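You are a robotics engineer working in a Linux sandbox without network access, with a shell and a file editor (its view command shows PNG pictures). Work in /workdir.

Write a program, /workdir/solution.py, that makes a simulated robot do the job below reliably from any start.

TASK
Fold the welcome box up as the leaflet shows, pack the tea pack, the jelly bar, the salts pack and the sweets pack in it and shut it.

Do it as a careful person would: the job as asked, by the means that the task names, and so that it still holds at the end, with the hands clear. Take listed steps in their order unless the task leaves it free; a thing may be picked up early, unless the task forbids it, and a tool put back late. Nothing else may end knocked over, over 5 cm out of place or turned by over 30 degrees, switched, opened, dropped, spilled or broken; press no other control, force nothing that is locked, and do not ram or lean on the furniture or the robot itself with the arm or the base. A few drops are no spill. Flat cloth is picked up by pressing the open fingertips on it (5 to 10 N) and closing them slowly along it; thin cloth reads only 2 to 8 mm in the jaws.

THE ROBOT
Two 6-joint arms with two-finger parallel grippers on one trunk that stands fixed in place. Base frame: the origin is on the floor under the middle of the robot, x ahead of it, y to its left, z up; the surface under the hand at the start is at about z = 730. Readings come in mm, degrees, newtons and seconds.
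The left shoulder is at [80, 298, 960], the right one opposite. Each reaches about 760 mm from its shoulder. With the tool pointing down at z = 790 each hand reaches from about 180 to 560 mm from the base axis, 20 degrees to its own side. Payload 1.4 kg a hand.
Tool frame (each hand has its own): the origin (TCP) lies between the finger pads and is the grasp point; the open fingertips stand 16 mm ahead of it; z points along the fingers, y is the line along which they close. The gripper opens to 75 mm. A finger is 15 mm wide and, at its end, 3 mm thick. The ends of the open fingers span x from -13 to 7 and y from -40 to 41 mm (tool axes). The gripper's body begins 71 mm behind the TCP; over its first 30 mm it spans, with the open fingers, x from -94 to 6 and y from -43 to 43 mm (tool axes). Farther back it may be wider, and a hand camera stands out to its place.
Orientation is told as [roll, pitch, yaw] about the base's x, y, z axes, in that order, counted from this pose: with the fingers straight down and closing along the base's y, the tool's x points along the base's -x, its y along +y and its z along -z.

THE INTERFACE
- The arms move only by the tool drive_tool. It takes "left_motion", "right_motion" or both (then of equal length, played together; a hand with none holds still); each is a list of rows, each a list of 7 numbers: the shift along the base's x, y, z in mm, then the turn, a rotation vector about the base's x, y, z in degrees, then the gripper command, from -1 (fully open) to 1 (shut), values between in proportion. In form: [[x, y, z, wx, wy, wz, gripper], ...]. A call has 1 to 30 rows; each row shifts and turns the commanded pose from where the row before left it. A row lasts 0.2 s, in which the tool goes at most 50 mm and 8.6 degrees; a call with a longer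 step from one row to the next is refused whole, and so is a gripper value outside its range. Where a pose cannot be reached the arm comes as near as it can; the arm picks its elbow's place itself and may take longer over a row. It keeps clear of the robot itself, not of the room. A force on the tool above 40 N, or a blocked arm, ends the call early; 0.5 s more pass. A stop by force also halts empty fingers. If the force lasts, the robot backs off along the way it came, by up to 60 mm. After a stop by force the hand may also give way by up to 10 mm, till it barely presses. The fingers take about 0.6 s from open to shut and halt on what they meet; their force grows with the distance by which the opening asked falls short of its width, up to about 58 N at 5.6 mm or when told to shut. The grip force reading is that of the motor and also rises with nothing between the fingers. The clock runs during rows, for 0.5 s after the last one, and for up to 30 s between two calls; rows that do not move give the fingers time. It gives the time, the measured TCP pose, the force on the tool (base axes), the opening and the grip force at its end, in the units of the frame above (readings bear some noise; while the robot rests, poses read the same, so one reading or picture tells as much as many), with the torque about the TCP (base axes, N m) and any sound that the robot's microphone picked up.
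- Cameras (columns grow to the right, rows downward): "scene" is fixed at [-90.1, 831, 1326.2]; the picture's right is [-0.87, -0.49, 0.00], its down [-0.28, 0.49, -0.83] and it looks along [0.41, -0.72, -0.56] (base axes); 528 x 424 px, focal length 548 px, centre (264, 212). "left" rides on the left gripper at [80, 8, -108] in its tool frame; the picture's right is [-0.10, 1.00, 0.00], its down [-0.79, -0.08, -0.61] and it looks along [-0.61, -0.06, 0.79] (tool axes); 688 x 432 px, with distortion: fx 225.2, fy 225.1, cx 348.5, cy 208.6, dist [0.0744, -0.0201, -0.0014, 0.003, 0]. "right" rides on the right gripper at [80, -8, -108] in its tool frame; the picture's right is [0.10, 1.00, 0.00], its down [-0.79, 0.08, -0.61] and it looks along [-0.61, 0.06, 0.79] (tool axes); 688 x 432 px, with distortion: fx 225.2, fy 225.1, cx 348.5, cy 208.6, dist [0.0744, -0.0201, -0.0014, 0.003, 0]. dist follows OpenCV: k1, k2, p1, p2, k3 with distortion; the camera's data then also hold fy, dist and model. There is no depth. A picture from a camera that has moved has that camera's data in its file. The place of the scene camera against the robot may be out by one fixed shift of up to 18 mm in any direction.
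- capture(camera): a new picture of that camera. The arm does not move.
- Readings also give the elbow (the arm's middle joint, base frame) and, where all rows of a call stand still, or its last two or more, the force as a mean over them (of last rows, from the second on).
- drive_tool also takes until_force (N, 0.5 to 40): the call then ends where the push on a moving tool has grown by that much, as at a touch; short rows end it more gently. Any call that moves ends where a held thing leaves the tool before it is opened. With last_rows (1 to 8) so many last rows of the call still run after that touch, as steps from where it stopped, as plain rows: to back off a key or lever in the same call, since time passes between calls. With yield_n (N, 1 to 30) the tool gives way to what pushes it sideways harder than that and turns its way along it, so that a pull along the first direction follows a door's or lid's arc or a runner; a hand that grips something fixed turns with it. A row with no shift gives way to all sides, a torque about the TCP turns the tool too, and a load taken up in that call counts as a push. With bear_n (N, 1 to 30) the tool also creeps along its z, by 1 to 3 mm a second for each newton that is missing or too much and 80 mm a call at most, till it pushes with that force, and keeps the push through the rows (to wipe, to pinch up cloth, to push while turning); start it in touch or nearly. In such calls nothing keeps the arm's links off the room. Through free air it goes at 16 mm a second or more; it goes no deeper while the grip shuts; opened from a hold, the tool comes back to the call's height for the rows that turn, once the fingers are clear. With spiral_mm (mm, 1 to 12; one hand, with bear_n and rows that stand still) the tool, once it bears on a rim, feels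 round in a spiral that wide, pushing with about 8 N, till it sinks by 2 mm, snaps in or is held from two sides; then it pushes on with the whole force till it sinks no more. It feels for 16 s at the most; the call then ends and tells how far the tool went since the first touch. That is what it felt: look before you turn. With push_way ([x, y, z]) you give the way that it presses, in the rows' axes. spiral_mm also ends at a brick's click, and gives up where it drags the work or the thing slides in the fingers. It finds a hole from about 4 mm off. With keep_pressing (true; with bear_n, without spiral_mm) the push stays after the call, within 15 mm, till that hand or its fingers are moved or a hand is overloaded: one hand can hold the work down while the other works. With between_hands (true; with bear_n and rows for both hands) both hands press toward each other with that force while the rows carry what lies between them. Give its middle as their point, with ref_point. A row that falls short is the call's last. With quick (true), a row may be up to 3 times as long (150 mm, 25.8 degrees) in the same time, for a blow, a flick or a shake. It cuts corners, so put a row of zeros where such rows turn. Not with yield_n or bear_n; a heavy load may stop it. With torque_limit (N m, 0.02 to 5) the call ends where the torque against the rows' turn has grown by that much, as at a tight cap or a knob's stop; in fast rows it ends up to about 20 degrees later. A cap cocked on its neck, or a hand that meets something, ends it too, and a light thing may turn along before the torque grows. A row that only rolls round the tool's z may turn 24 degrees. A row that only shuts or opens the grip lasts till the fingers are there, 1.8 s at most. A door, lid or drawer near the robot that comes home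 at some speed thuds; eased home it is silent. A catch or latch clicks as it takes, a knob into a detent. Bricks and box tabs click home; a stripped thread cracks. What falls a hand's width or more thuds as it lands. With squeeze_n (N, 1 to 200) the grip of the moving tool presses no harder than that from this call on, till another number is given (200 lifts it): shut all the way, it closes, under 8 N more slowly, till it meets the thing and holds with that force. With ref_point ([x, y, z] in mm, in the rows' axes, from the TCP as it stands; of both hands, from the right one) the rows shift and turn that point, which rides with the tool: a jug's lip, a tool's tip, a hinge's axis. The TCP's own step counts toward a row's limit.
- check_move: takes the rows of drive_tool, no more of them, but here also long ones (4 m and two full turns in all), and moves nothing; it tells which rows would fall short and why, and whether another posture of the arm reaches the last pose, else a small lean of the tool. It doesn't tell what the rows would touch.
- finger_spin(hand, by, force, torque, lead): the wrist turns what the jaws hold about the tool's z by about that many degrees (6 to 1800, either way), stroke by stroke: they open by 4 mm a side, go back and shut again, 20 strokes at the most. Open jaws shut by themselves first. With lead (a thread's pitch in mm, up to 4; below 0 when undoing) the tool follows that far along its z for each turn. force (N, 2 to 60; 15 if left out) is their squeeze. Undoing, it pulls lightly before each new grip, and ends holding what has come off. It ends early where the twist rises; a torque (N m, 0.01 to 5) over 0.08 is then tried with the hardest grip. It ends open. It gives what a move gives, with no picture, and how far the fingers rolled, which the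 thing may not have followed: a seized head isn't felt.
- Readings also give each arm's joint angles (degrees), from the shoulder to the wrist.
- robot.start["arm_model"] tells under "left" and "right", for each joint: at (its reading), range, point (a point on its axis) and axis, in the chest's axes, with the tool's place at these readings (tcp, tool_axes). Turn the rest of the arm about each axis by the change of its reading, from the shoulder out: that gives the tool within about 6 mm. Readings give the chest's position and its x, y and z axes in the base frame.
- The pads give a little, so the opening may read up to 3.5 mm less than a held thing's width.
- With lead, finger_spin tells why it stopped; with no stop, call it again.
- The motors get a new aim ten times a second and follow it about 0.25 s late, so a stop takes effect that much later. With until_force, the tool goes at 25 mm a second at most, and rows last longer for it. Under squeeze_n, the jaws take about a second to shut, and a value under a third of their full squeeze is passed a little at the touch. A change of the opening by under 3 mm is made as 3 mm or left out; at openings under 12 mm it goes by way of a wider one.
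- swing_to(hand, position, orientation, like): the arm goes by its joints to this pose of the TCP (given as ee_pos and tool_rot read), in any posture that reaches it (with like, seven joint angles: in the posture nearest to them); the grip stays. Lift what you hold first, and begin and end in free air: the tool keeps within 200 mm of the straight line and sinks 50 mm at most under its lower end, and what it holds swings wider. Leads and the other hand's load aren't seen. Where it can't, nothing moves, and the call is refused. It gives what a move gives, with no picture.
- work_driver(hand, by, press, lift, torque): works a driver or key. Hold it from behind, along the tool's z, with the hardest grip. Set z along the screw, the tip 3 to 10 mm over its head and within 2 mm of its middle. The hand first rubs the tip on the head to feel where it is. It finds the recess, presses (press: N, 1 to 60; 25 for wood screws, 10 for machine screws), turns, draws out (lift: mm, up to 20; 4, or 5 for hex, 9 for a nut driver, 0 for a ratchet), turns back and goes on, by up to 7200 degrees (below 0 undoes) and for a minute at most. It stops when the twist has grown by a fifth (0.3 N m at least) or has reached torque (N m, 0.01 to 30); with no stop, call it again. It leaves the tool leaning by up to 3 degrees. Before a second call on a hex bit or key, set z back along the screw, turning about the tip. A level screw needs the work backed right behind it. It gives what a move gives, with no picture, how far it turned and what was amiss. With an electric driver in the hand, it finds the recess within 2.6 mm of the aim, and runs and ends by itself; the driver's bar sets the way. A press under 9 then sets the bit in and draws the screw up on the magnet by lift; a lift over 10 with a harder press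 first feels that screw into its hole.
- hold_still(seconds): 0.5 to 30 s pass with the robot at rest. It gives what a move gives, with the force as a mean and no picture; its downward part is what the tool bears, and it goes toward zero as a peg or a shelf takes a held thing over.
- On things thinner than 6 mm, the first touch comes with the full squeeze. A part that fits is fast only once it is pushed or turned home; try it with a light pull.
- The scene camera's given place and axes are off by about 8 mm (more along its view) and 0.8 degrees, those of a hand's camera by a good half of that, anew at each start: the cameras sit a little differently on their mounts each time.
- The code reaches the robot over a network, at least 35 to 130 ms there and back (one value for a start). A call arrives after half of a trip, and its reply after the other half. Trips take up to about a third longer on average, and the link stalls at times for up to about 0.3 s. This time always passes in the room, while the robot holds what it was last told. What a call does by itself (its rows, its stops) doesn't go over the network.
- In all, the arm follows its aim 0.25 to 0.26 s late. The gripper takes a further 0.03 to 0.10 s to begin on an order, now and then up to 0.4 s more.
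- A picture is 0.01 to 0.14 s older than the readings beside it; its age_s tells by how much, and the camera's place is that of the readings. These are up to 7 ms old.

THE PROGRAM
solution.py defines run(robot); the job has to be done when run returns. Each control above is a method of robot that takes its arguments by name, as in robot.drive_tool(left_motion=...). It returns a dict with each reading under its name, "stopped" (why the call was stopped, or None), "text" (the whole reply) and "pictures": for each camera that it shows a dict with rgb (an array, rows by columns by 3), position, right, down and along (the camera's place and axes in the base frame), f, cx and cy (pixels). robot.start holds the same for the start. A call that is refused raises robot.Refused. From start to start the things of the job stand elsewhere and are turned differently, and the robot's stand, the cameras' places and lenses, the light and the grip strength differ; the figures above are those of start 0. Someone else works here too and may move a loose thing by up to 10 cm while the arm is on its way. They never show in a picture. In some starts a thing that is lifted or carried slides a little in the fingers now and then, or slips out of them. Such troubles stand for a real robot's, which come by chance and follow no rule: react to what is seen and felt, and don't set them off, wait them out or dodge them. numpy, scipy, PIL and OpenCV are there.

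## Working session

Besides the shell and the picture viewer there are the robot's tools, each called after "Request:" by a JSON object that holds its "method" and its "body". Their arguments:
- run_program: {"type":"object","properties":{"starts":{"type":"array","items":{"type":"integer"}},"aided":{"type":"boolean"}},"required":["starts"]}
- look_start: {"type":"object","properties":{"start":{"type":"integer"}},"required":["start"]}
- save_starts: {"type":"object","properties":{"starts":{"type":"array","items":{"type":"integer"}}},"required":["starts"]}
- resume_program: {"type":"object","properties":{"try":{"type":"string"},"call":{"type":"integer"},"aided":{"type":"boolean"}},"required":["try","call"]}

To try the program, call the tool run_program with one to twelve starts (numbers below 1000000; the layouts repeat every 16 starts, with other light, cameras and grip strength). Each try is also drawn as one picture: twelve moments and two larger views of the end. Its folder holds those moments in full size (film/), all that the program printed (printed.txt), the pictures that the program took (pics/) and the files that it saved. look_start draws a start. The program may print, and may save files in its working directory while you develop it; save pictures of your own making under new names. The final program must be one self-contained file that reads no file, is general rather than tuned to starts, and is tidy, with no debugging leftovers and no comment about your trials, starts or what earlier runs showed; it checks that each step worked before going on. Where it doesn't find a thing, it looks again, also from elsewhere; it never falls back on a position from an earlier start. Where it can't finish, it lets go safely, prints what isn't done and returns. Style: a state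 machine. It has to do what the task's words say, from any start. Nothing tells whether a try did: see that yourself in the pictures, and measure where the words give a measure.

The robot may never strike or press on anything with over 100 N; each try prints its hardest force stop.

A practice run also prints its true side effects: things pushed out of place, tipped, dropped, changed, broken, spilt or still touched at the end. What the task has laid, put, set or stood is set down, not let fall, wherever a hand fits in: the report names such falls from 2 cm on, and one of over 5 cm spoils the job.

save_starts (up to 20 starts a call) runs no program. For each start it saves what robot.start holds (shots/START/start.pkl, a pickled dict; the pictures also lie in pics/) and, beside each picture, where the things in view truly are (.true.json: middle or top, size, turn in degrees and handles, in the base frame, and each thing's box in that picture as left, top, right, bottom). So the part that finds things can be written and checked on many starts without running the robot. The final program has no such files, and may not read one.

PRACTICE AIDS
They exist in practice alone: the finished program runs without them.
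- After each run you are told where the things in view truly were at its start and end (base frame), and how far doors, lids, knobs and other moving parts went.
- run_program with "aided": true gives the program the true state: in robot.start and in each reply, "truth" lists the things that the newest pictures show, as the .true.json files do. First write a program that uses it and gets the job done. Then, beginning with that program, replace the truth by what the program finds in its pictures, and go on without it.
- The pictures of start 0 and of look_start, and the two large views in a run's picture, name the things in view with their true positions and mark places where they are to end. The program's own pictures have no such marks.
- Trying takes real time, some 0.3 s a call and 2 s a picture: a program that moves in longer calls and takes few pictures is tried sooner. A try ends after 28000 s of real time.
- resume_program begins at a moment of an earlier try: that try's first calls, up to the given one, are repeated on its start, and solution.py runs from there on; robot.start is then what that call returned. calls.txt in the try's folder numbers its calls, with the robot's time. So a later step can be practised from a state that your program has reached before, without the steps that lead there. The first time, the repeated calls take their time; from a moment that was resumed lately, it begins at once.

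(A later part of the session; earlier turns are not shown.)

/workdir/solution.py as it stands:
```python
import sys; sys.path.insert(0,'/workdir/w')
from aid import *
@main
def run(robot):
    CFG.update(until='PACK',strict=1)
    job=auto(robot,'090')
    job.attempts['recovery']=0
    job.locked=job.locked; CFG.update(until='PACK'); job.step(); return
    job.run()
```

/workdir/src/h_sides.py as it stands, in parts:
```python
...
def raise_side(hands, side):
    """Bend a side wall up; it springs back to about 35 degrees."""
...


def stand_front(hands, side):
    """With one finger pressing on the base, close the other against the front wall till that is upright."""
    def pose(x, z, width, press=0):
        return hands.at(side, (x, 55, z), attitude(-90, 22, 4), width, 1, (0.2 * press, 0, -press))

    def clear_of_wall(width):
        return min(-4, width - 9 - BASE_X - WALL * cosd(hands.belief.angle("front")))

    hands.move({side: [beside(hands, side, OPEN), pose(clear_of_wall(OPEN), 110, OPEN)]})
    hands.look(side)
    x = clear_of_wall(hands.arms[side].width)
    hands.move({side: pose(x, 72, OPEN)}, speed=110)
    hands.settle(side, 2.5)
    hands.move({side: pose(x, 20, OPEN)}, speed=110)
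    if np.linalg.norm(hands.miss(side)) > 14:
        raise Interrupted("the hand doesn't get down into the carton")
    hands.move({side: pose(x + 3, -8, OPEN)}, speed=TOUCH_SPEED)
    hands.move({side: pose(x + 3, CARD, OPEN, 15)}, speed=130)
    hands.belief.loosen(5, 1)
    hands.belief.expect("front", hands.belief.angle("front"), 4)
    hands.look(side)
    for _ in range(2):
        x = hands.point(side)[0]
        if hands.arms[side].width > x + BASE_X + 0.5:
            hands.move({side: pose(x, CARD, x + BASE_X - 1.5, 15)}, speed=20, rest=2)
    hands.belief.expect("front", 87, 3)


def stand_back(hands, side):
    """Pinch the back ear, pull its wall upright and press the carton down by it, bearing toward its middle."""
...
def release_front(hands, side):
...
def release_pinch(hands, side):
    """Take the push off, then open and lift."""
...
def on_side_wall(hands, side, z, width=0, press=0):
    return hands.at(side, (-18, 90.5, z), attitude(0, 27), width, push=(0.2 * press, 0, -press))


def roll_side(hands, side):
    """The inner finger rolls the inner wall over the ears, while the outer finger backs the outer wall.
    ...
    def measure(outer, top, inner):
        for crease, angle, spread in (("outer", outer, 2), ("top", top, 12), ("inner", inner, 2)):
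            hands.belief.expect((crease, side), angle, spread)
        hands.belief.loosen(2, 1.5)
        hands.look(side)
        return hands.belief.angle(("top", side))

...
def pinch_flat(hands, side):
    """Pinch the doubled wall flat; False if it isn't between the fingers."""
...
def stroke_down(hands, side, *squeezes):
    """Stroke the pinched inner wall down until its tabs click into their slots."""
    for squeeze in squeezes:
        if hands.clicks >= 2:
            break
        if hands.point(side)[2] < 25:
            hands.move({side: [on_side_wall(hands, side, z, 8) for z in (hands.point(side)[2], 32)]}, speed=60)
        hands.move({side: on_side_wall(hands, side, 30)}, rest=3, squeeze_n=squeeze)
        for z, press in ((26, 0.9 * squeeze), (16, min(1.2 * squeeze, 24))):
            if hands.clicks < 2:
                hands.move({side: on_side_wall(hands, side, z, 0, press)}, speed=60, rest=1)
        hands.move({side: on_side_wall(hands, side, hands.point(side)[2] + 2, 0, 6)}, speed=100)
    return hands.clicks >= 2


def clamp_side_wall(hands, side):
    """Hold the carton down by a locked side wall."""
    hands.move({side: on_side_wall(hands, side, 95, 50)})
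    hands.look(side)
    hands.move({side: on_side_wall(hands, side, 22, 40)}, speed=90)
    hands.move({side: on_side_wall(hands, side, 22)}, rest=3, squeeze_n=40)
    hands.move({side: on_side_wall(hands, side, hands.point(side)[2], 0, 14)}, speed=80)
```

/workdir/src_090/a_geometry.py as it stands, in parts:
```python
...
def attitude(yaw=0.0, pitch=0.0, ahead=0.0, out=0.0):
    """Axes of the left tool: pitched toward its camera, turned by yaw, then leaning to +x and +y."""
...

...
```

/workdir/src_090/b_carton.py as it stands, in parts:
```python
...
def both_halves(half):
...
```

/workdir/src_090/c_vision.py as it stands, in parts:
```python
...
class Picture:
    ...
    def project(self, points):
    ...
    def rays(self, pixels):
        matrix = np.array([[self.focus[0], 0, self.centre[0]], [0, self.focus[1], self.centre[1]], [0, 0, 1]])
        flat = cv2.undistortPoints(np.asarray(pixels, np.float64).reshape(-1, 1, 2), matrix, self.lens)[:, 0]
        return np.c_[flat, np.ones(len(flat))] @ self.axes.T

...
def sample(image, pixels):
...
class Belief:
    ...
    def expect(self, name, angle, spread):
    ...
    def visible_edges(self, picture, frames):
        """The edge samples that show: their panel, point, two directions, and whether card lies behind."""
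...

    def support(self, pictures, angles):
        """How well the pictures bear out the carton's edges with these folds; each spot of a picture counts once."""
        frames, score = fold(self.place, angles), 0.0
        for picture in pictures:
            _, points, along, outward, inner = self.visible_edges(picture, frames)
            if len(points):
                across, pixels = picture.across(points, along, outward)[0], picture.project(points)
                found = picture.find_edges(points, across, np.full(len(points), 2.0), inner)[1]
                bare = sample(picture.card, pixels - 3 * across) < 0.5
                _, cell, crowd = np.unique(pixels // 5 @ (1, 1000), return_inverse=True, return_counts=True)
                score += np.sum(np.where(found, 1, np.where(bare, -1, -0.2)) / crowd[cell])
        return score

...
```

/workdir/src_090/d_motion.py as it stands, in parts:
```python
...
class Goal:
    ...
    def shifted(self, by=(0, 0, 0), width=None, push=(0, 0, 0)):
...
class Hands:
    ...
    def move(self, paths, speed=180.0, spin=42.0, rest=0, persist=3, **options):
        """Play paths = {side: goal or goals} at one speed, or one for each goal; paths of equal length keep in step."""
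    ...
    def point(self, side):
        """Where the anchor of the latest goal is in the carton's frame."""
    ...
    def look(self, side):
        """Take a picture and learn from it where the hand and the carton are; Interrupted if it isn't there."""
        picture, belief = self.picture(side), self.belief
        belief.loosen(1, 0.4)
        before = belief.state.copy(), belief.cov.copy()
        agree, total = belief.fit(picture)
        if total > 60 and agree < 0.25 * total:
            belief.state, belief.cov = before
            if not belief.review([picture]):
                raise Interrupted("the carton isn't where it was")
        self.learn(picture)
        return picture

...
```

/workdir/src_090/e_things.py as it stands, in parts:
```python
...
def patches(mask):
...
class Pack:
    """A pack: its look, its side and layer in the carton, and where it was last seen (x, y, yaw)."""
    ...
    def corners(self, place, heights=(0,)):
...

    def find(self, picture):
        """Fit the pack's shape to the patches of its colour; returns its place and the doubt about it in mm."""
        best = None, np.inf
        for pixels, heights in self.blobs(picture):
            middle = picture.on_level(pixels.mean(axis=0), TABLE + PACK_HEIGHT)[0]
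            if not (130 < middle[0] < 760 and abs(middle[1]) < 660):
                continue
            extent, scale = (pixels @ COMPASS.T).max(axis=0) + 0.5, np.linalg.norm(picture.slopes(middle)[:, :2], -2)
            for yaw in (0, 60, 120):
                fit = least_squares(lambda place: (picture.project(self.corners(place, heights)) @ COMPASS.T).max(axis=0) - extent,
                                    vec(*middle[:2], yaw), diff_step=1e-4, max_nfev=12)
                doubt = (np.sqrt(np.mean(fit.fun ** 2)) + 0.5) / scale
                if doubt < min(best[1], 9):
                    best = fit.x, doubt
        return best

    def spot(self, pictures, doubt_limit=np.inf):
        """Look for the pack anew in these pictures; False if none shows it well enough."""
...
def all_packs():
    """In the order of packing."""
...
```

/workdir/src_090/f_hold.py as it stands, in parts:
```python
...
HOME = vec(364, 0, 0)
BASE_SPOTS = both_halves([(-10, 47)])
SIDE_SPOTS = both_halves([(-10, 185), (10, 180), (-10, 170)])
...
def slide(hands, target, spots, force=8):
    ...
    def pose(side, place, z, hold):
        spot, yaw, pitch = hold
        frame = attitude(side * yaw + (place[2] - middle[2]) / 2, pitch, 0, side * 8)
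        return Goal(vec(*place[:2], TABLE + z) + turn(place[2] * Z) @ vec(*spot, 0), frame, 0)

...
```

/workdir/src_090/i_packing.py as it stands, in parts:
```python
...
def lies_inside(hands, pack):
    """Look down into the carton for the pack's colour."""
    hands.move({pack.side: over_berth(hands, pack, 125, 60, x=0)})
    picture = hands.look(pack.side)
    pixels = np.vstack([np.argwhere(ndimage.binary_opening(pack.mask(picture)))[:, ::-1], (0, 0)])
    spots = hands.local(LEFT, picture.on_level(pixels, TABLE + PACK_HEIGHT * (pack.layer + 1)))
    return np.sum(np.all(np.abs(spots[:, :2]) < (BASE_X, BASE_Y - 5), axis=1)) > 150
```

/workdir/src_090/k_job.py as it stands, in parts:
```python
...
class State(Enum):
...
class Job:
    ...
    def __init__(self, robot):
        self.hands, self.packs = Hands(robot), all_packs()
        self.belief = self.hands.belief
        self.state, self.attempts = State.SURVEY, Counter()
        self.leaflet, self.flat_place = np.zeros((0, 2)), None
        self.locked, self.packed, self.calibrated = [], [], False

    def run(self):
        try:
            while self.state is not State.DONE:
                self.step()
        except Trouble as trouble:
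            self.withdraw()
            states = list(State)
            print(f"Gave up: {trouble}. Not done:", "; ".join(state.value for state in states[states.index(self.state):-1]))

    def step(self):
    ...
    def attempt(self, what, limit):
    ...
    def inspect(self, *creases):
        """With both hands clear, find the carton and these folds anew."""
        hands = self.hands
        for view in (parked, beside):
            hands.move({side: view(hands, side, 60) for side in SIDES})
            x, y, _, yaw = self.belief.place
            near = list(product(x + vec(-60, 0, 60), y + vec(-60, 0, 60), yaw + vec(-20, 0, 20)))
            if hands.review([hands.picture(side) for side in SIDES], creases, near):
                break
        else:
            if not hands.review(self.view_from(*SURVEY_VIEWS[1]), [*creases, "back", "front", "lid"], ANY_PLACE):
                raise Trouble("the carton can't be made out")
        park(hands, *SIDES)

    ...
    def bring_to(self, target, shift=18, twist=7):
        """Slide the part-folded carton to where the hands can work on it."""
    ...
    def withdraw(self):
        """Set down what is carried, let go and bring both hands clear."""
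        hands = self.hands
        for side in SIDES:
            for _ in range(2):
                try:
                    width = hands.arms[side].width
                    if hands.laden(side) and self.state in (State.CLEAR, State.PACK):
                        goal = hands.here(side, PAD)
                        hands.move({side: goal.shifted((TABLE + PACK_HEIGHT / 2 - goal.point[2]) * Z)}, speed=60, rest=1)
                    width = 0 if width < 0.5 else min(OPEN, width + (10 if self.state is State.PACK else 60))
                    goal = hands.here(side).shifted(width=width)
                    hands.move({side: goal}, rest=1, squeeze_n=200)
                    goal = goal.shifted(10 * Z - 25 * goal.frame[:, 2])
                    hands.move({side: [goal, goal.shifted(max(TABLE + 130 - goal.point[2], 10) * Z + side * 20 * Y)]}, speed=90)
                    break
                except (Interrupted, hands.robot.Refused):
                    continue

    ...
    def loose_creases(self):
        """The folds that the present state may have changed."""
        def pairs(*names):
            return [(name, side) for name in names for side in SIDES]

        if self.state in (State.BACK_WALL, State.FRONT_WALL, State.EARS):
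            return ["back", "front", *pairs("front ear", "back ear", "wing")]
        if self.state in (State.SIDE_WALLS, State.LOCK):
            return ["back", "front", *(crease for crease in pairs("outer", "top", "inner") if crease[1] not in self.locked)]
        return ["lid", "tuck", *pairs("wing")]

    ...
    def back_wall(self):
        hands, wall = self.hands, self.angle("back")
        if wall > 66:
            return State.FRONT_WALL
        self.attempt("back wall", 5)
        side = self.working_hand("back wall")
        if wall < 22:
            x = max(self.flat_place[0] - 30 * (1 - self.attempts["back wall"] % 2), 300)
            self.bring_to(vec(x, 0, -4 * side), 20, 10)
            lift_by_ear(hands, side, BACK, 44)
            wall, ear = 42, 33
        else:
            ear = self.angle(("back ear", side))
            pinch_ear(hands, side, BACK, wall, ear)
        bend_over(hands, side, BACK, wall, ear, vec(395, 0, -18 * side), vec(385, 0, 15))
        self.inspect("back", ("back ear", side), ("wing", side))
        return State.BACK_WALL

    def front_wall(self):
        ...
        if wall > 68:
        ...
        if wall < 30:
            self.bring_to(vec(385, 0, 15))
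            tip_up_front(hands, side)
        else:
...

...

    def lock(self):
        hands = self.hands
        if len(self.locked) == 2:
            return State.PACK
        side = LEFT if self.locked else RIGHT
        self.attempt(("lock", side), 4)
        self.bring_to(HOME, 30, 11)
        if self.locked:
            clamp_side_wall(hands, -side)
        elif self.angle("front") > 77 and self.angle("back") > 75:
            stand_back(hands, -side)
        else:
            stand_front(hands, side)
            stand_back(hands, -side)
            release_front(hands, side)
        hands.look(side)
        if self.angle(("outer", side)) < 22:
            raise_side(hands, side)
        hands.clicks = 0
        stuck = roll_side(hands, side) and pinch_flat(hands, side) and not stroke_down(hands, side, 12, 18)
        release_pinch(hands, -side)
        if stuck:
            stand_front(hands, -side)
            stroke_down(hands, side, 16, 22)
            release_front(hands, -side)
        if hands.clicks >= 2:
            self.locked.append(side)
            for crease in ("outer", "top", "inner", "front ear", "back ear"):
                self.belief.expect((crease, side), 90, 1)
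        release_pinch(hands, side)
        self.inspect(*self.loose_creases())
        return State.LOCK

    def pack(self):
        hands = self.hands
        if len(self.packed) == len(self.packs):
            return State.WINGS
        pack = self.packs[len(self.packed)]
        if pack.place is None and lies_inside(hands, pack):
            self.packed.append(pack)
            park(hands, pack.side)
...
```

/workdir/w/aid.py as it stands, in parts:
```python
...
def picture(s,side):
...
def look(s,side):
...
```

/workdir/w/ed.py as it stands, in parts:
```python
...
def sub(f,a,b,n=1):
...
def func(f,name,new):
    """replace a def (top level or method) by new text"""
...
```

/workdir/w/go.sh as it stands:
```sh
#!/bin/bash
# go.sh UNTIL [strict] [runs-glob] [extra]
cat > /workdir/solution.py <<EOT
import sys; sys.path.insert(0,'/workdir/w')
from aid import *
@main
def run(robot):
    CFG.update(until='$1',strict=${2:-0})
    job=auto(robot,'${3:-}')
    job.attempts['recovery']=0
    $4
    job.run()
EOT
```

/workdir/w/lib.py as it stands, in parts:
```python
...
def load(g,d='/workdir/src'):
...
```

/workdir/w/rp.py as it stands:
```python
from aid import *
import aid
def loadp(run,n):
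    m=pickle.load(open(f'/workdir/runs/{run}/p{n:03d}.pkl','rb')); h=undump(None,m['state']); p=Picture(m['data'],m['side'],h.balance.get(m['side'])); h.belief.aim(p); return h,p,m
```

View /workdir/w/t.png

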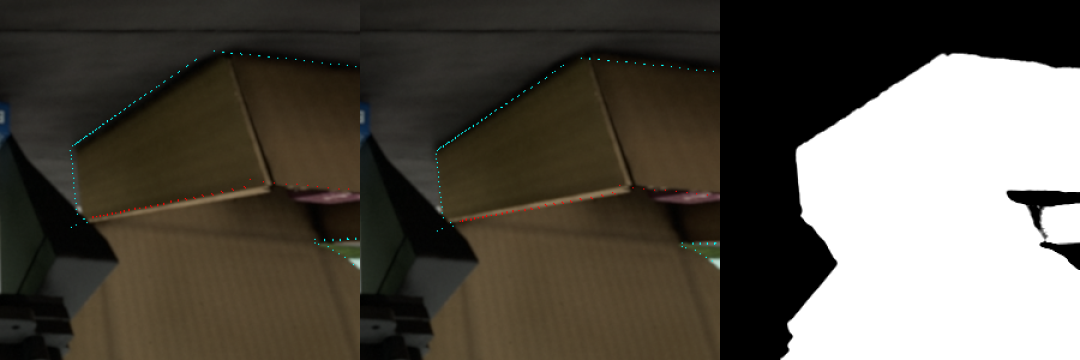

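```bash
cd /workdir/w; cat > e2.py <<'E'
from ed import *
sub('h','''        for crease, angle, spread in (("outer", outer, 2), ("top", top, 12), ("inner", inner, 2)):''','''        for crease, angle, spread in (("outer", outer, 2), ("top", top, 12), ("inner", inner, 2),
                                      ("front ear", 90, 2), ("back ear", 90, 2)):''')
sub('h','(-18, 90.5, z), attitude(0, 27)','(0, 90.5, z), attitude(0, 29)')
sub('h','min(1.2 * squeeze, 24)','min(1.2 * squeeze, 27)')
func('h','clamp_side_wall','''
def grip_side_wall(hands, side, z, squeeze):
    """Take a doubled wall from above."""
    hands.move({side: on_side_wall(hands, side, 95, 50)})
    hands.look(side)
    hands.move({side: on_side_wall(hands, side, z, 40)}, speed=90)
    hands.move({side: on_side_wall(hands, side, z)}, rest=3, squeeze_n=squeeze)


def clamp_side_wall(hands, side):
    """Hold the carton down by a locked side wall."""
    grip_side_wall(hands, side, 22, 40)
    hands.move({side: on_side_wall(hands, side, hands.point(side)[2], 0, 14)}, speed=80)
''')
func('k','lock','''
    def lock(self):
        hands = self.hands
        if len(self.locked) == 2:
            return State.PACK
        side = self.side_to_lock
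        self.bring_to(HOME + 6 * X, 25, 11)
        self.attempt(("lock", side), 6)
        if self.angle(("outer", side)) > 80 and self.doubled:
            grip_side_wall(hands, side, 30, 14)
            stroke_down(hands, side, 16, 23, 30)
        else:
            self.hold_for_locking(-side)
            hands.look(side)
            if self.angle(("outer", side)) < 22:
                raise_side(hands, side)
            hands.clicks = 0
            self.doubled = roll_side(hands, side) and pinch_flat(hands, side)
            if self.doubled:
                for crease, angle in (("outer", 90), ("top", 84), ("inner", 96)):
                    self.belief.expect((crease, side), angle, 3)
                stroke_down(hands, side, 12, 18, 24)
            release_pinch(hands, -side)
        self.count_clicks()
        release_pinch(hands, side)
        self.inspect(*self.loose_creases())
        return State.LOCK

    @property
    def side_to_lock(self):
        return LEFT if self.locked else RIGHT

    def hold_for_locking(self, side):
        """The ears are low enough to be covered only while the front and back walls stand upright."""
        if self.locked:
            clamp_side_wall(self.hands, side)
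        elif self.angle("front") > 77 and self.angle("back") > 72:
            stand_back(self.hands, side)
        else:
            stand_front(self.hands, -side)
            stand_back(self.hands, side)
            release_front(self.hands, -side)

    def count_clicks(self):
        """A side wall is locked once both of its tabs have clicked."""
        if self.state is State.LOCK and self.hands.clicks >= 2:
            for crease in ("outer", "top", "inner", "front ear", "back ear"):
                self.belief.expect((crease, self.side_to_lock), 90, 1)
            self.locked.append(self.side_to_lock)
            self.hands.clicks, self.doubled = 0, False
''')
sub('k','self.locked, self.packed, self.calibrated = [], [], False','self.locked, self.packed, self.doubled = [], [], False')
sub('k','''        self.withdraw()
        try:
            if self.state in''','''        self.withdraw()
        self.count_clicks()
        try:
            if self.state in''')
sub('k','''        if self.state in (State.BACK_WALL, State.FRONT_WALL, State.EARS):
''','''        if self.state is State.BACK_WALL:
            return ["back", *pairs("back ear", "wing")]
        if self.state in (State.FRONT_WALL, State.EARS):
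''')
sub('k','''            for _ in range(2):
                try:
                    width''','''            for back in (25, 0):
                try:
                    width''')
sub('k','goal.shifted(10 * Z - 25 * goal.frame[:, 2])','goal.shifted(10 * Z - back * goal.frame[:, 2] + (25 - back) / 5 * X)')
sub('k','self.bring_to(vec(385, 0, 15))','self.bring_to(vec(394, 0, 18), 18, 6)')
sub('k','vec(395, 0, -18 * side), vec(385, 0, 15))','vec(395, 0, -18 * side), vec(393, 0, 16))')
sub('f','BASE_SPOTS = both_halves([(-10, 47)])','BASE_SPOTS = both_halves([(-10, 46)])')
sub('f','pitch, 0, side * 8)','pitch, 0, side * (18 if spot in BASE_SPOTS else 8))')
sub('d','if total > 60 and agree < 0.25 * total:','if total > 60 and agree < 0.25 * total and belief.outline_match(picture) < 0.5:')
sub('c','''    def support(self''','''    def outline_match(self, picture):
        """The share of the carton's outline that has card inside it and none outside."""
        _, points, along, outward, inner = self.visible_edges(picture, self.frames)
        pixels, across = picture.project(points), picture.across(points, along, outward)[0]
        inside, outside = (sample(picture.card, pixels + step * across) > 0.5 for step in (-7, 7))
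        return np.mean((inside & ~outside)[~inner])

    def support(self''')
func('e','mask','''
    def mask(self, picture, pale=False):
        """The pixels of the pack's colour; pale takes in those next to them that glare has washed out."""
        hue, saturation, value = np.moveaxis(cv2.cvtColor(picture.rgb / 255, cv2.COLOR_RGB2HSV), -1, 0)
        tinted = (hue > self.hues[0]) & (hue < self.hues[1])
        strong = tinted & (saturation > self.saturation) & (saturation * value > 0.06)
        if not pale:
            return strong
        weak = tinted & (saturation > self.saturation / 2) & (saturation * value > 0.045)
        return ndimage.binary_propagation(strong, mask=weak)
''')
func('e','blobs','''
    def blobs(self, picture, pale):
        """The patches of the pack's colour, whole and their bright tops, each with the heights of its corners."""
        mask, value = self.mask(picture, pale), picture.rgb.max(axis=-1)
        for whole in patches(mask):
            top = whole & mask & (value > 0.72 * np.percentile(value[whole], 60))
            for patch, heights in [(whole, (0, PACK_HEIGHT))] + [(patch, (PACK_HEIGHT,)) for patch in patches(top)]:
                yield np.argwhere(patch)[:, ::-1], heights
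''')
sub('e','def find(self, picture):','def find(self, picture, pale=False):')
sub('e','in self.blobs(picture):','in self.blobs(picture, pale):')
sub('e','''                    best = fit.x, doubt
        return best''','''                    best = fit.x, doubt
        if best[1] > 3 and not pale:
            return min(best, self.find(picture, pale=True), key=lambda found: found[1])
        return best''')
sub('i','ndimage.binary_opening(pack.mask(picture))','ndimage.binary_opening(pack.mask(picture, pale=True))')
E
python e2.py; cat >> aid.py <<'E'
    for k,v in Job(j.hands.robot).__dict__.items(): j.__dict__.setdefault(k,v)
E
cat > t1.py <<'E'
from rp import *
h,p,m=loadp('090_start11',501); print(h.belief.outline_match(p))
import random; random.seed(1); t0=time.time()
F=[f for f in glob.glob('/workdir/runs/0[89][09]_*/p*.pkl') if pickle.load(open(f,'rb'))['where'].startswith(('view_from','hover','draw'))]; print(len(F)); random.shuffle(F)
res=[]
for f in F[:110]:
    h,p,m=loadp(f.split('/')[-2],int(f[-7:-4]))
    for k in all_packs():
        t=[t for t in m['truth'] if t['name']==k.name]
        f0=k.find; strict=Pack.blobs; 
        a=k.find(p)
        k2=all_packs()[[q.name for q in all_packs()].index(k.name)]; k2.mask=lambda pic,pale=False: Pack.mask(k2,pic,False); b=k2.find(p,True)
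        e=lambda r: None if r[0] is None else (np.round(np.linalg.norm(r[0][:2]-t[0]['centre'][:2])) if t else -1, round(r[1],1))
        if a[1]<b[1]-.01: print(f[14:],k.name[:3],e(b),'->',e(a))
print(time.time()-t0)
E
python t1.py | sed 's/np.float64//g' | head -60
```

```text
0.8661417322834646
288
089_start4/p051.pkl tea ((18.0), (6.1)) -> ((21.0), (4.5))
089_start4/p051.pkl jel ((18.0), (7.3)) -> ((21.0), (4.7))
090_start12/p068.pkl tea ((9.0), (3.9)) -> ((10.0), (2.4))
090_start12/p068.pkl jel ((11.0), (6.0)) -> ((10.0), (2.4))
090_start12/p068.pkl sal ((12.0), (3.7)) -> ((12.0), (3.0))
090_start12/p068.pkl swe ((13.0), (7.5)) -> ((13.0), (6.8))
090_start2/p002.pkl jel ((18.0), (7.4)) -> ((17.0), (4.1))
090_start7/p045.pkl jel ((13.0), (3.5)) -> ((12.0), (1.9))
090_start15/p071.pkl tea None -> ((20.0), (5.0))
090_start15/p071.pkl jel None -> ((14.0), (8.6))
090_start14/p006.pkl tea ((40.0), (8.2)) -> ((25.0), (6.2))
090_start14/p006.pkl sal ((7.0), (5.4)) -> ((7.0), (2.1))
090_start14/p002.pkl jel ((11.0), (6.4)) -> ((12.0), (5.3))
090_start11/p065.pkl sal ((21.0), (4.5)) -> ((22.0), (3.2))
089_start4/p019.pkl tea ((20.0), (8.7)) -> ((20.0), (8.4))
090_start11/p373.pkl jel None -> ((8.0), (1.4))
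089_start1/p050.pkl jel ((25.0), (4.6)) -> ((25.0), (2.4))
089_start1/p050.pkl swe ((22.0), (5.9)) -> ((22.0), (5.6))
089_start1/p070.pkl jel ((26.0), (3.5)) -> ((25.0), (2.1))
089_start1/p070.pkl swe ((21.0), (4.1)) -> ((21.0), (3.8))
089_start1/p423.pkl swe ((21.0), (3.2)) -> ((22.0), (2.5))
090_start0/p054.pkl tea ((11.0), (3.0)) -> ((9.0), (1.9))
090_start0/p054.pkl jel None -> ((10.0), (7.4))
090_start0/p054.pkl sal ((13.0), (3.5)) -> ((13.0), (3.2))
090_start11/p425.pkl tea ((13.0), (8.0)) -> ((13.0), (7.2))
090_start11/p464.pkl tea ((14.0), (7.1)) -> ((14.0), (6.3))
090_start14/p003.pkl tea ((27.0), (5.1)) -> ((26.0), (1.8))
090_start14/p003.pkl jel None -> ((23.0), (2.5))
089_start9/p003.pkl jel None -> ((58.0), (5.2))
090_start8/p055.pkl tea ((16.0), (3.9)) -> ((13.0), (3.2))
090_start8/p055.pkl jel ((9.0), (5.9)) -> ((9.0), (2.8))
090_start4/p009.pkl jel None -> ((33.0), (8.4))
090_start6/p006.pkl jel None -> ((19.0), (7.2))
090_start15/p070.pkl tea ((17.0), (6.1)) -> ((16.0), (2.4))
090_start15/p070.pkl jel ((12.0), (7.3)) -> ((13.0), (3.2))
090_start15/p070.pkl sal ((18.0), (3.7)) -> ((18.0), (2.9))
089_start10/p005.pkl jel ((2.0), (6.1)) -> ((3.0), (2.5))
089_start10/p005.pkl sal ((31.0), (6.0)) -> ((28.0), (5.3))
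089_start10/p005.pkl swe ((24.0), (6.5)) -> ((23.0), (6.0))
090_start8/p056.pkl tea ((990.0), (6.4)) -> ((21.0), (5.4))
089_start4/p018.pkl sal ((12.0), (3.0)) -> ((12.0), (2.8))
090_start14/p009.pkl sal ((7.0), (4.5)) -> ((9.0), (1.7))
090_start13/p005.pkl tea ((5.0), (5.6)) -> ((6.0), (4.6))
090_start13/p005.pkl jel ((5.0), (4.4)) -> ((5.0), (3.0))
089_start9/p075.pkl jel None -> ((24.0), (3.1))
089_start9/p075.pkl sal ((23.0), (4.2)) -> ((23.0), (3.8))
090_start12/p032.pkl tea ((10.0), (3.3)) -> ((8.0), (2.2))
090_start12/p032.pkl jel ((9.0), (3.7)) -> ((8.0), (2.1))
090_start12/p032.pkl sal ((4.0), (3.6)) -> ((5.0), (3.5))
090_start15/p003.pkl jel None -> ((37.0), (6.4))
090_start15/p003.pkl sal ((8.0), (3.4)) -> ((8.0), (2.5))
089_start4/p052.pkl sal ((9.0), (7.2)) -> ((9.0), (6.6))
089_start4/p077.pkl tea None -> ((32.0), (7.8))
090_start11/p444.pkl tea ((14.0), (8.0)) -> ((14.0), (7.0))
089_start10/p032.pkl jel ((10.0), (5.5)) -> ((9.0), (2.6))
089_start10/p032.pkl sal ((11.0), (5.8)) -> ((11.0), (3.8))
089_start10/p032.pkl swe ((12.0), (7.7)) -> ((12.0), (7.7))
090_start11/p387.pkl tea ((15.0), (7.4)) -> ((5.0), (6.5))
```

```bash
cd /workdir; bash w/go.sh DONE 8
```

```text
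(no output)
```

Request:
{"method": "run_program", "body": {"starts": [0,2,4,5,6,8,11,12,13,14,15,19], "aided": true}}

```text
start 0: the program ran to its end; ended at 978 s after 647 calls; force stops 1, the hardest at 61 N; side effects: none; picture: runs/093_start0/film.png
truly, at the start (base frame, mm): welcome box middle [411.0, 125.0, 731.0], turned -92.0 degrees; tea pack middle [513.0, 364.0, 738.0], turned 137.0 degrees; welcome box inside top [415.0, 125.0, 732.0], turned -92.0 degrees; jelly bar middle [364.0, 502.0, 738.0], turned -44.0 degrees; salts pack middle [617.0, -112.0, 738.0], turned -129.0 degrees; sweets pack middle [275.0, -58.0, 738.0], turned 57.0 degrees; welcome box right front ear middle [323.0, 13.0, 731.0], turned to -0.0 degrees (shut 90.0, open 0.0); welcome box right wall top middle [405.0, -28.0, 731.0], turned to 0.0 degrees (shut 90.0, open 0.0); welcome box right outer wall middle [406.0, 3.0, 731.0], turned to 0.0 degrees (shut 90.0, open 0.0); welcome box right inner wall middle [403.0, -58.0, 731.0], turned to 0.0 degrees (shut 90.0, open 0.0); welcome box front wall middle [327.0, 128.0, 731.0], turned to 0.0 degrees (shut 90.0, open 0.0); welcome box left front ear middle [333.0, 244.0, 731.0], turned to -0.0 degrees (shut 90.0, open 0.0); welcome box left wall top middle [417.0, 277.0, 731.0], turned to 0.0 degrees (shut 90.0, open 0.0); welcome box left outer wall middle [416.0, 247.0, 731.0], turned to -0.0 degrees (shut 90.0, open 0.0); welcome box left inner wall middle [419.0, 308.0, 731.0], turned to 0.0 degrees (shut 90.0, open 0.0); welcome box right back ear middle [489.0, 6.0, 731.0], turned to 0.0 degrees (shut 90.0, open 0.0)
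truly, at the end (base frame, mm): welcome box middle [379.0, -1.0, 731.0], turned -95.0 degrees; tea pack middle [484.0, 405.0, 738.0], turned 179.0 degrees; welcome box inside top [383.0, -1.0, 732.0], turned -95.0 degrees; jelly bar middle [364.0, 502.0, 738.0], turned -44.0 degrees; salts pack middle [488.0, -328.0, 738.0], turned -180.0 degrees; sweets pack middle [367.0, -328.0, 738.0], turned -1.0 degrees; welcome box left inner wall middle [396.0, 168.0, 778.0], turned to 0.4 degrees (shut 90.0, open 0.0); welcome box right wall top middle [367.0, -134.0, 773.0], turned to 52.6 degrees (shut 90.0, open 0.0); welcome box left wall top middle [393.0, 143.0, 762.0], turned to 0.0 degrees (shut 90.0, open 0.0); welcome box right lid wing middle [453.0, -114.0, 841.0], turned to -0.8 degrees (shut 90.0, open 0.0); welcome box left lid wing middle [479.0, 96.0, 840.0], turned to -17.9 degrees (shut 90.0, open 0.0); welcome box right inner wall middle [369.0, -115.0, 754.0], turned to 132.5 degrees (shut 90.0, open 0.0); welcome box right outer wall middle [369.0, -114.0, 751.0], turned to 44.2 degrees (shut 90.0, open 0.0); welcome box right front ear middle [329.0, -92.0, 764.0], turned to 79.4 degrees (shut 90.0, open 0.0); welcome box left outer wall middle [391.0, 117.0, 746.0], turned to 31.5 degrees (shut 90.0, open 0.0); welcome box left front ear middle [347.0, 94.0, 764.0], turned to 90.5 degrees (shut 90.0, open 0.0)
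truly, parts that move: welcome box right front ear turns from 90 (shut) to 0 (open) degrees: -0 at the start, -2 to 149.5 on the way, 79.4 at the end; welcome box right wall top turns from 90 (shut) to 0 (open) degrees: 0 at the start, -6.3 to 77.9 on the way, 52.6 at the end; welcome box right outer wall turns from 90 (shut) to 0 (open) degrees: 0 at the start, -0.2 to 90.9 on the way, 44.2 at the end; welcome box right inner wall turns from 90 (shut) to 0 (open) degrees: 0 at the start, -0.1 to 154.2 on the way, 132.5 at the end; welcome box front wall turns from 90 (shut) to 0 (open) degrees: 0 at the start, 0 to 141.3 on the way, 71 at the end; welcome box left front ear turns from 90 (shut) to 0 (open) degrees: -0 at the start, -4.1 to 161.7 on the way, 90.5 at the end; welcome box left wall top turns from 90 (shut) to 0 (open) degrees: 0 at the start, -0.5 to 5.3 on the way, 0 at the end; welcome box left outer wall turns from 90 (shut) to 0 (open) degrees: -0 at the start, -0.3 to 78.6 on the way, 31.5 at the end

start 2: the program ran to its end; ended at 812 s after 546 calls; force stops 0; side effects: none; picture: runs/093_start2/film.png
truly, at the start (base frame, mm): welcome box middle [398.0, 131.0, 731.0], turned -99.0 degrees; tea pack middle [239.0, 445.0, 738.0], turned 133.0 degrees; welcome box inside top [402.0, 131.0, 732.0], turned -99.0 degrees; jelly bar middle [400.0, 489.0, 738.0], turned 78.0 degrees; salts pack middle [558.0, -172.0, 738.0], turned 18.0 degrees; sweets pack middle [467.0, -122.0, 738.0], turned -171.0 degrees; welcome box left front ear middle [334.0, 258.0, 731.0], turned to -0.0 degrees (shut 90.0, open 0.0); welcome box front wall middle [315.0, 144.0, 731.0], turned to 0.0 degrees (shut 90.0, open 0.0); welcome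 box left outer wall middle [417.0, 252.0, 731.0], turned to -0.0 degrees (shut 90.0, open 0.0); welcome box left wall top middle [421.0, 282.0, 731.0], turned to 0.0 degrees (shut 90.0, open 0.0); welcome box left inner wall middle [426.0, 312.0, 731.0], turned to 0.0 degrees (shut 90.0, open 0.0); welcome box left back ear middle [498.0, 233.0, 731.0], turned to 0.0 degrees (shut 90.0, open 0.0); welcome box back wall middle [482.0, 118.0, 731.0], turned to -0.0 degrees (shut 90.0, open 0.0); welcome box right front ear middle [299.0, 30.0, 731.0], turned to -0.0 degrees (shut 90.0, open 0.0); welcome box right outer wall middle [380.0, 11.0, 731.0], turned to -0.0 degrees (shut 90.0, open 0.0); welcome box right wall top middle [375.0, -20.0, 731.0], turned to 0.0 degrees (shut 90.0, open 0.0)
truly, at the end (base frame, mm): welcome box right outer wall middle [374.0, -89.0, 760.0], turned to 89.5 degrees (shut 90.0, open 0.0); welcome box right wall top middle [374.0, -86.0, 788.0], turned to 86.1 degrees (shut 90.0, open 0.0); welcome box left outer wall middle [388.0, 98.0, 760.0], turned to 89.5 degrees (shut 90.0, open 0.0); welcome box left wall top middle [388.0, 96.0, 788.0], turned to 89.8 degrees (shut 90.0, open 0.0); welcome box right inner wall middle [375.0, -83.0, 760.0], turned to 93.2 degrees (shut 90.0, open 0.0); welcome box left inner wall middle [387.0, 93.0, 760.0], turned to 90.0 degrees (shut 90.0, open 0.0); welcome box left lid wing middle [386.0, 88.0, 765.0], turned to 93.2 degrees (shut 90.0, open 0.0); welcome box front wall middle [325.0, 9.0, 759.0], turned to 89.1 degrees (shut 90.0, open 0.0); welcome box lid middle [381.0, 5.0, 786.0], turned to 90.9 degrees (shut 90.0, open 0.0); welcome box leaflet middle [775.0, 226.0, 863.0],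 turned -90.0 degrees
truly, parts that move: welcome box left front ear turns from 90 (shut) to 0 (open) degrees: -0 at the start, -3.8 to 146.1 on the way, 89.5 at the end; welcome box front wall turns from 90 (shut) to 0 (open) degrees: 0 at the start, 0 to 141.1 on the way, 89.1 at the end; welcome box left outer wall turns from 90 (shut) to 0 (open) degrees: -0 at the start, -0 to 90.5 on the way, 89.5 at the end; welcome box left wall top turns from 90 (shut) to 0 (open) degrees: 0 at the start, -0.4 to 101 on the way, 89.8 at the end; welcome box left inner wall turns from 90 (shut) to 0 (open) degrees: 0 at the start, 0 to 106.6 on the way, 90 at the end; welcome box left back ear turns from 90 (shut) to 0 (open) degrees: 0 at the start, -6.3 to 140.8 on the way, 89.5 at the end; welcome box back wall turns from 90 (shut) to 0 (open) degrees: -0 at the start, -0 to 142.3 on the way, 91.3 at the end; welcome box right front ear turns from 90 (shut) to 0 (open) degrees: -0 at the start, -5.2 to 142 on the way, 89.5 at the end

start 4: the program ran to its end; ended at 587 s after 390 calls; force stops 0; side effects: none; picture: runs/093_start4/film.png
truly, at the start (base frame, mm): welcome box middle [350.0, -69.0, 731.0], turned -94.0 degrees; tea pack middle [452.0, 247.0, 738.0], turned 178.0 degrees; welcome box inside top [354.0, -69.0, 732.0], turned -94.0 degrees; jelly bar middle [391.0, 353.0, 738.0], turned 121.0 degrees; salts pack middle [450.0, -242.0, 740.0], turned 82.0 degrees; sweets pack middle [369.0, -354.0, 738.0], turned -112.0 degrees; welcome box left wall top middle [360.0, 84.0, 731.0], turned to 0.0 degrees (shut 90.0, open 0.0); welcome box left inner wall middle [362.0, 114.0, 731.0], turned to 0.0 degrees (shut 90.0,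 open 0.0); welcome box left outer wall middle [358.0, 53.0, 731.0], turned to -0.0 degrees (shut 90.0, open 0.0); welcome box left front ear middle [275.0, 52.0, 731.0], turned to -0.0 degrees (shut 90.0, open 0.0); welcome box left back ear middle [440.0, 41.0, 731.0], turned to 0.0 degrees (shut 90.0, open 0.0); welcome box front wall middle [266.0, -63.0, 731.0], turned to 0.0 degrees (shut 90.0, open 0.0); welcome box right front ear middle [259.0, -178.0, 731.0], turned to -0.0 degrees (shut 90.0, open 0.0); welcome box right outer wall middle [341.0, -190.0, 731.0], turned to 0.0 degrees (shut 90.0, open 0.0); welcome box right wall top middle [339.0, -221.0, 731.0], turned to 0.0 degrees (shut 90.0, open 0.0); welcome box right inner wall middle [337.0, -251.0, 731.0], turned to 0.0 degrees (shut 90.0, open 0.0)
truly, at the end (base frame, mm): welcome box middle [356.0, 8.0, 731.0], turned -90.0 degrees; tea pack middle [469.0, 383.0, 738.0], turned -179.0 degrees; welcome box inside top [360.0, 8.0, 732.0], turned -90.0 degrees; jelly bar middle [391.0, 353.0, 738.0], turned 121.0 degrees; salts pack middle [463.0, -320.0, 738.0], turned 3.0 degrees; sweets pack middle [369.0, -354.0, 738.0], turned -112.0 degrees; welcome box right inner wall middle [357.0, -175.0, 731.0], turned to 0.0 degrees (shut 90.0, open 0.0); welcome box left inner wall middle [356.0, 191.0, 731.0], turned to -0.0 degrees (shut 90.0, open 0.0); welcome box right wall top middle [357.0, -144.0, 731.0], turned to -0.0 degrees (shut 90.0, open 0.0); welcome box right front ear middle [312.0, -88.0, 765.0], turned to 78.4 degrees (shut 90.0, open 0.0); welcome box left wall top middle [356.0, 161.0, 731.0], turned to 0.0 degrees (shut 90.0, open 0.0); welcome box right lid wing middle [472.0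, -98.0, 828.0], turned to -1.0 degrees (shut 90.0, open 0.0); welcome box right outer wall middle [357.0, -114.0, 731.0], turned to 0.0 degrees (shut 90.0, open 0.0); welcome box right back ear middle [406.0, -87.0, 766.0], turned to 78.8 degrees (shut 90.0, open 0.0); welcome box left front ear middle [311.0, 102.0, 766.0], turned to 83.2 degrees (shut 90.0, open 0.0); welcome box left outer wall middle [356.0, 130.0, 731.0], turned to 0.0 degrees (shut 90.0, open 0.0)
truly, parts that move: welcome box left wall top turns from 90 (shut) to 0 (open) degrees: 0 at the start, -0.3 to 0.3 on the way, 0 at the end; welcome box left inner wall turns from 90 (shut) to 0 (open) degrees: 0 at the start, -0.1 to 0.3 on the way, -0 at the end; welcome box left outer wall turns from 90 (shut) to 0 (open) degrees: -0 at the start, -0.3 to 1.6 on the way, 0 at the end; welcome box left front ear turns from 90 (shut) to 0 (open) degrees: -0 at the start, -3.8 to 149.8 on the way, 83.2 at the end; welcome box left back ear turns from 90 (shut) to 0 (open) degrees: 0 at the start, -7.2 to 135.2 on the way, 75.4 at the end; welcome box front wall turns from 90 (shut) to 0 (open) degrees: 0 at the start, 0 to 141 on the way, 65.9 at the end; welcome box right front ear turns from 90 (shut) to 0 (open) degrees: -0 at the start, -4.2 to 141.3 on the way, 78.4 at the end; welcome box right outer wall turns from 90 (shut) to 0 (open) degrees: 0 at the start, 0 to 1.8 on the way, 0 at the end

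start 5: the program ran to its end; ended at 839 s after 536 calls; force stops 0; side effects: none; picture: runs/093_start5/film.png
truly, at the start (base frame, mm): welcome box middle [357.0, 130.0, 731.0], turned -112.0 degrees; tea pack middle [432.0, 424.0, 738.0], turned 29.0 degrees; welcome box inside top [361.0, 128.0, 732.0], turned -112.0 degrees; jelly bar middle [218.0, 331.0, 738.0], turned -163.0 degrees; salts pack middle [207.0, -199.0, 738.0], turned 61.0 degrees; sweets pack middle [580.0, -103.0, 738.0], turned 108.0 degrees; welcome box right inner wall middle [288.0, -40.0, 731.0], turned to 0.0 degrees (shut 90.0, open 0.0); welcome box right wall top middle [300.0, -12.0, 731.0], turned to 0.0 degrees (shut 90.0, open 0.0); welcome box right outer wall middle [311.0, 17.0, 731.0], turned to -0.0 degrees (shut 90.0, open 0.0); welcome box right front ear middle [237.0, 54.0, 731.0], turned to -0.0 degrees (shut 90.0, open 0.0); welcome box right back ear middle [391.0, -8.0, 731.0], turned to 0.0 degrees (shut 90.0, open 0.0); welcome box left front ear middle [324.0, 268.0, 731.0], turned to -0.0 degrees (shut 90.0, open 0.0); welcome box left outer wall middle [403.0, 243.0, 731.0], turned to -0.0 degrees (shut 90.0, open 0.0); welcome box left wall top middle [415.0, 272.0, 731.0], turned to 0.0 degrees (shut 90.0, open 0.0); welcome box left inner wall middle [426.0, 300.0, 731.0], turned to 0.0 degrees (shut 90.0, open 0.0); welcome box front wall middle [279.0, 162.0, 731.0], turned to 0.0 degrees (shut 90.0, open 0.0)
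truly, at the end (base frame, mm): welcome box right outer wall middle [356.0, -91.0, 760.0], turned to 89.5 degrees (shut 90.0, open 0.0); welcome box right wall top middle [356.0, -89.0, 788.0], turned to 86.1 degrees (shut 90.0, open 0.0); welcome box left outer wall middle [364.0, 96.0, 760.0], turned to 89.5 degrees (shut 90.0, open 0.0); welcome box right inner wall middle [357.0, -86.0, 760.0], turned to 93.2 degrees (shut 90.0, open 0.0); welcome box left wall top middle [364.0, 93.0, 788.0], turned to 88.4 degrees (shut 90.0, open 0.0); welcome box left inner wall middle [364.0, 91.0, 760.0], turned to 91.3 degrees (shut 90.0, open 0.0); welcome box front wall middle [304.0, 5.0, 759.0], turned to 89.2 degrees (shut 90.0, open 0.0); welcome box lid middle [360.0, 2.0, 786.0], turned to 91.0 degrees (shut 90.0, open 0.0); welcome box leaflet middle [767.0, 85.0, 863.0], turned -85.0 degrees
truly, parts that move: welcome box right inner wall turns from 90 (shut) to 0 (open) degrees: 0 at the start, 0 to 104.3 on the way, 93.2 at the end; welcome box right wall top turns from 90 (shut) to 0 (open) degrees: 0 at the start, -0.3 to 89.8 on the way, 86.1 at the end; welcome box right outer wall turns from 90 (shut) to 0 (open) degrees: -0 at the start, -0.3 to 90.5 on the way, 89.5 at the end; welcome box right front ear turns from 90 (shut) to 0 (open) degrees: -0 at the start, -4.4 to 144.3 on the way, 89.5 at the end; welcome box right back ear turns from 90 (shut) to 0 (open) degrees: 0 at the start, -3.5 to 143.4 on the way, 89.5 at the end; welcome box left front ear turns from 90 (shut) to 0 (open) degrees: -0 at the start, -3.8 to 150.5 on the way, 89.5 at the end; welcome box left outer wall turns from 90 (shut) to 0 (open) degrees: -0 at the start, -0.1 to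 90.5 on the way, 89.5 at the end; welcome box left wall top turns from 90 (shut) to 0 (open) degrees: 0 at the start, -0.2 to 101.3 on the way, 88.4 at the end

start 6: the program ran to its end; ended at 845 s after 521 calls; force stops 0; side effects: none; picture: runs/093_start6/film.png
truly, at the start (base frame, mm): welcome box middle [378.0, 159.0, 731.0], turned -92.0 degrees; tea pack middle [400.0, 441.0, 738.0], turned -56.0 degrees; welcome box inside top [382.0, 159.0, 732.0], turned -92.0 degrees; jelly bar middle [593.0, 319.0, 738.0], turned -72.0 degrees; salts pack middle [278.0, -123.0, 738.0], turned 2.0 degrees; sweets pack middle [462.0, -115.0, 738.0], turned -167.0 degrees; welcome box left front ear middle [299.0, 278.0, 731.0], turned to -0.0 degrees (shut 90.0, open 0.0); welcome box right front ear middle [291.0, 47.0, 731.0], turned to -0.0 degrees (shut 90.0, open 0.0); welcome box right inner wall middle [371.0, -24.0, 731.0], turned to 0.0 degrees (shut 90.0, open 0.0); welcome box right wall top middle [372.0, 7.0, 731.0], turned to 0.0 degrees (shut 90.0, open 0.0); welcome box left outer wall middle [382.0, 281.0, 731.0], turned to -0.0 degrees (shut 90.0, open 0.0); welcome box right outer wall middle [373.0, 37.0, 731.0], turned to 0.0 degrees (shut 90.0, open 0.0); welcome box left wall top middle [383.0, 312.0, 731.0], turned to 0.0 degrees (shut 90.0, open 0.0); welcome box front wall middle [294.0, 162.0, 731.0], turned to 0.0 degrees (shut 90.0, open 0.0); welcome box left inner wall middle [384.0, 342.0, 731.0], turned to 0.0 degrees (shut 90.0, open 0.0); welcome box left back ear middle [465.0, 272.0, 731.0], turned to 0.0 degrees (shut 90.0, open 0.0)
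truly, at the end (base frame, mm): welcome box right outer wall middle [356.0, -95.0, 760.0], turned to 89.5 degrees (shut 90.0, open 0.0); welcome box right wall top middle [356.0, -93.0, 788.0], turned to 87.7 degrees (shut 90.0, open 0.0); welcome box right inner wall middle [356.0, -90.0, 760.0], turned to 91.6 degrees (shut 90.0, open 0.0); welcome box left outer wall middle [367.0, 92.0, 760.0], turned to 89.5 degrees (shut 90.0, open 0.0); welcome box right lid wing middle [356.0, -84.0, 765.0], turned to 95.5 degrees (shut 90.0, open 0.0); welcome box left wall top middle [367.0, 90.0, 788.0], turned to 88.4 degrees (shut 90.0, open 0.0); welcome box left inner wall middle [367.0, 87.0, 760.0], turned to 91.3 degrees (shut 90.0, open 0.0); welcome box tuck flap middle [307.0, 2.0, 758.0], turned to 88.7 degrees (shut 90.0, open 0.0); welcome box front wall middle [305.0, 2.0, 759.0], turned to 89.2 degrees (shut 90.0, open 0.0); welcome box lid middle [362.0, -1.0, 786.0], turned to 90.9 degrees (shut 90.0, open 0.0)
truly, parts that move: welcome box left front ear turns from 90 (shut) to 0 (open) degrees: -0 at the start, -4.5 to 152.2 on the way, 89.5 at the end; welcome box right front ear turns from 90 (shut) to 0 (open) degrees: -0 at the start, -5.6 to 149.1 on the way, 89.5 at the end; welcome box right inner wall turns from 90 (shut) to 0 (open) degrees: 0 at the start, -0.1 to 102.9 on the way, 91.6 at the end; welcome box right wall top turns from 90 (shut) to 0 (open) degrees: 0 at the start, -0.3 to 91.5 on the way, 87.7 at the end; welcome box left outer wall turns from 90 (shut) to 0 (open) degrees: -0 at the start, -0.1 to 90.5 on the way, 89.5 at the end; welcome box right outer wall turns from 90 (shut) to 0 (open) degrees: 0 at the start, -0.9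 to 90.5 on the way, 89.5 at the end; welcome box left wall top turns from 90 (shut) to 0 (open) degrees: 0 at the start, -0.2 to 103.6 on the way, 88.4 at the end; welcome box front wall turns from 90 (shut) to 0 (open) degrees: 0 at the start, 0 to 141.5 on the way, 89.2 at the end

start 8: the program ran to its end; ended at 805 s after 517 calls; force stops 0; side effects: none; picture: runs/093_start8/film.png
truly, at the start (base frame, mm): welcome box middle [455.0, 49.0, 731.0], turned -90.0 degrees; tea pack middle [584.0, 331.0, 738.0], turned -26.0 degrees; welcome box inside top [459.0, 49.0, 732.0], turned -90.0 degrees; jelly bar middle [452.0, 388.0, 738.0], turned 179.0 degrees; salts pack middle [392.0, -210.0, 738.0], turned -132.0 degrees; sweets pack middle [604.0, -169.0, 738.0], turned -18.0 degrees; welcome box right front ear middle [372.0, -66.0, 731.0], turned to -0.0 degrees (shut 90.0, open 0.0); welcome box front wall middle [371.0, 50.0, 731.0], turned to 0.0 degrees (shut 90.0, open 0.0); welcome box right outer wall middle [455.0, -73.0, 731.0], turned to 0.0 degrees (shut 90.0, open 0.0); welcome box right wall top middle [455.0, -103.0, 731.0], turned to 0.0 degrees (shut 90.0, open 0.0); welcome box left front ear middle [372.0, 165.0, 731.0], turned to -0.0 degrees (shut 90.0, open 0.0); welcome box right inner wall middle [455.0, -134.0, 731.0], turned to 0.0 degrees (shut 90.0, open 0.0); welcome box left wall top middle [455.0, 202.0, 731.0], turned to 0.0 degrees (shut 90.0, open 0.0); welcome box left outer wall middle [455.0, 171.0, 731.0], turned to -0.0 degrees (shut 90.0, open 0.0); welcome box left inner wall middle [455.0, 232.0, 731.0], turned to 0.0 degrees (shut 90.0, open 0.0); welcome box right back ear middle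 [538.0, -66.0, 731.0], turned to 0.0 degrees (shut 90.0, open 0.0)
truly, at the end (base frame, mm): welcome box left outer wall middle [387.0, 106.0, 760.0], turned to 89.5 degrees (shut 90.0, open 0.0); welcome box left wall top middle [387.0, 103.0, 788.0], turned to 87.5 degrees (shut 90.0, open 0.0); welcome box right outer wall middle [368.0, -80.0, 760.0], turned to 89.5 degrees (shut 90.0, open 0.0); welcome box right wall top middle [368.0, -78.0, 788.0], turned to 85.4 degrees (shut 90.0, open 0.0); welcome box left inner wall middle [387.0, 101.0, 760.0], turned to 92.2 degrees (shut 90.0, open 0.0); welcome box right inner wall middle [369.0, -75.0, 760.0], turned to 93.9 degrees (shut 90.0, open 0.0); welcome box front wall middle [322.0, 18.0, 759.0], turned to 89.2 degrees (shut 90.0, open 0.0); welcome box lid middle [378.0, 13.0, 786.0], turned to 90.9 degrees (shut 90.0, open 0.0)
truly, parts that move: welcome box right front ear turns from 90 (shut) to 0 (open) degrees: -0 at the start, -2.4 to 143.8 on the way, 89.5 at the end; welcome box front wall turns from 90 (shut) to 0 (open) degrees: 0 at the start, 0 to 141.4 on the way, 89.2 at the end; welcome box right outer wall turns from 90 (shut) to 0 (open) degrees: 0 at the start, -6.4 to 90.5 on the way, 89.5 at the end; welcome box right wall top turns from 90 (shut) to 0 (open) degrees: 0 at the start, -2.5 to 87.4 on the way, 85.4 at the end; welcome box left front ear turns from 90 (shut) to 0 (open) degrees: -0 at the start, -4.3 to 148.6 on the way, 89.5 at the end; welcome box right inner wall turns from 90 (shut) to 0 (open) degrees: 0 at the start, -2.2 to 111.7 on the way, 93.9 at the end; welcome box left wall top turns from 90 (shut) to 0 (open) degrees: 0 at the start, -0.2 to 101.5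 on the way, 87.5 at the end; welcome box left outer wall turns from 90 (shut) to 0 (open) degrees: -0 at the start, -0 to 90.5 on the way, 89.5 at the end

start 11: the program ran to its end; ended at 123 s after 90 calls; force stops 0; side effects: none; picture: runs/093_start11/film.png
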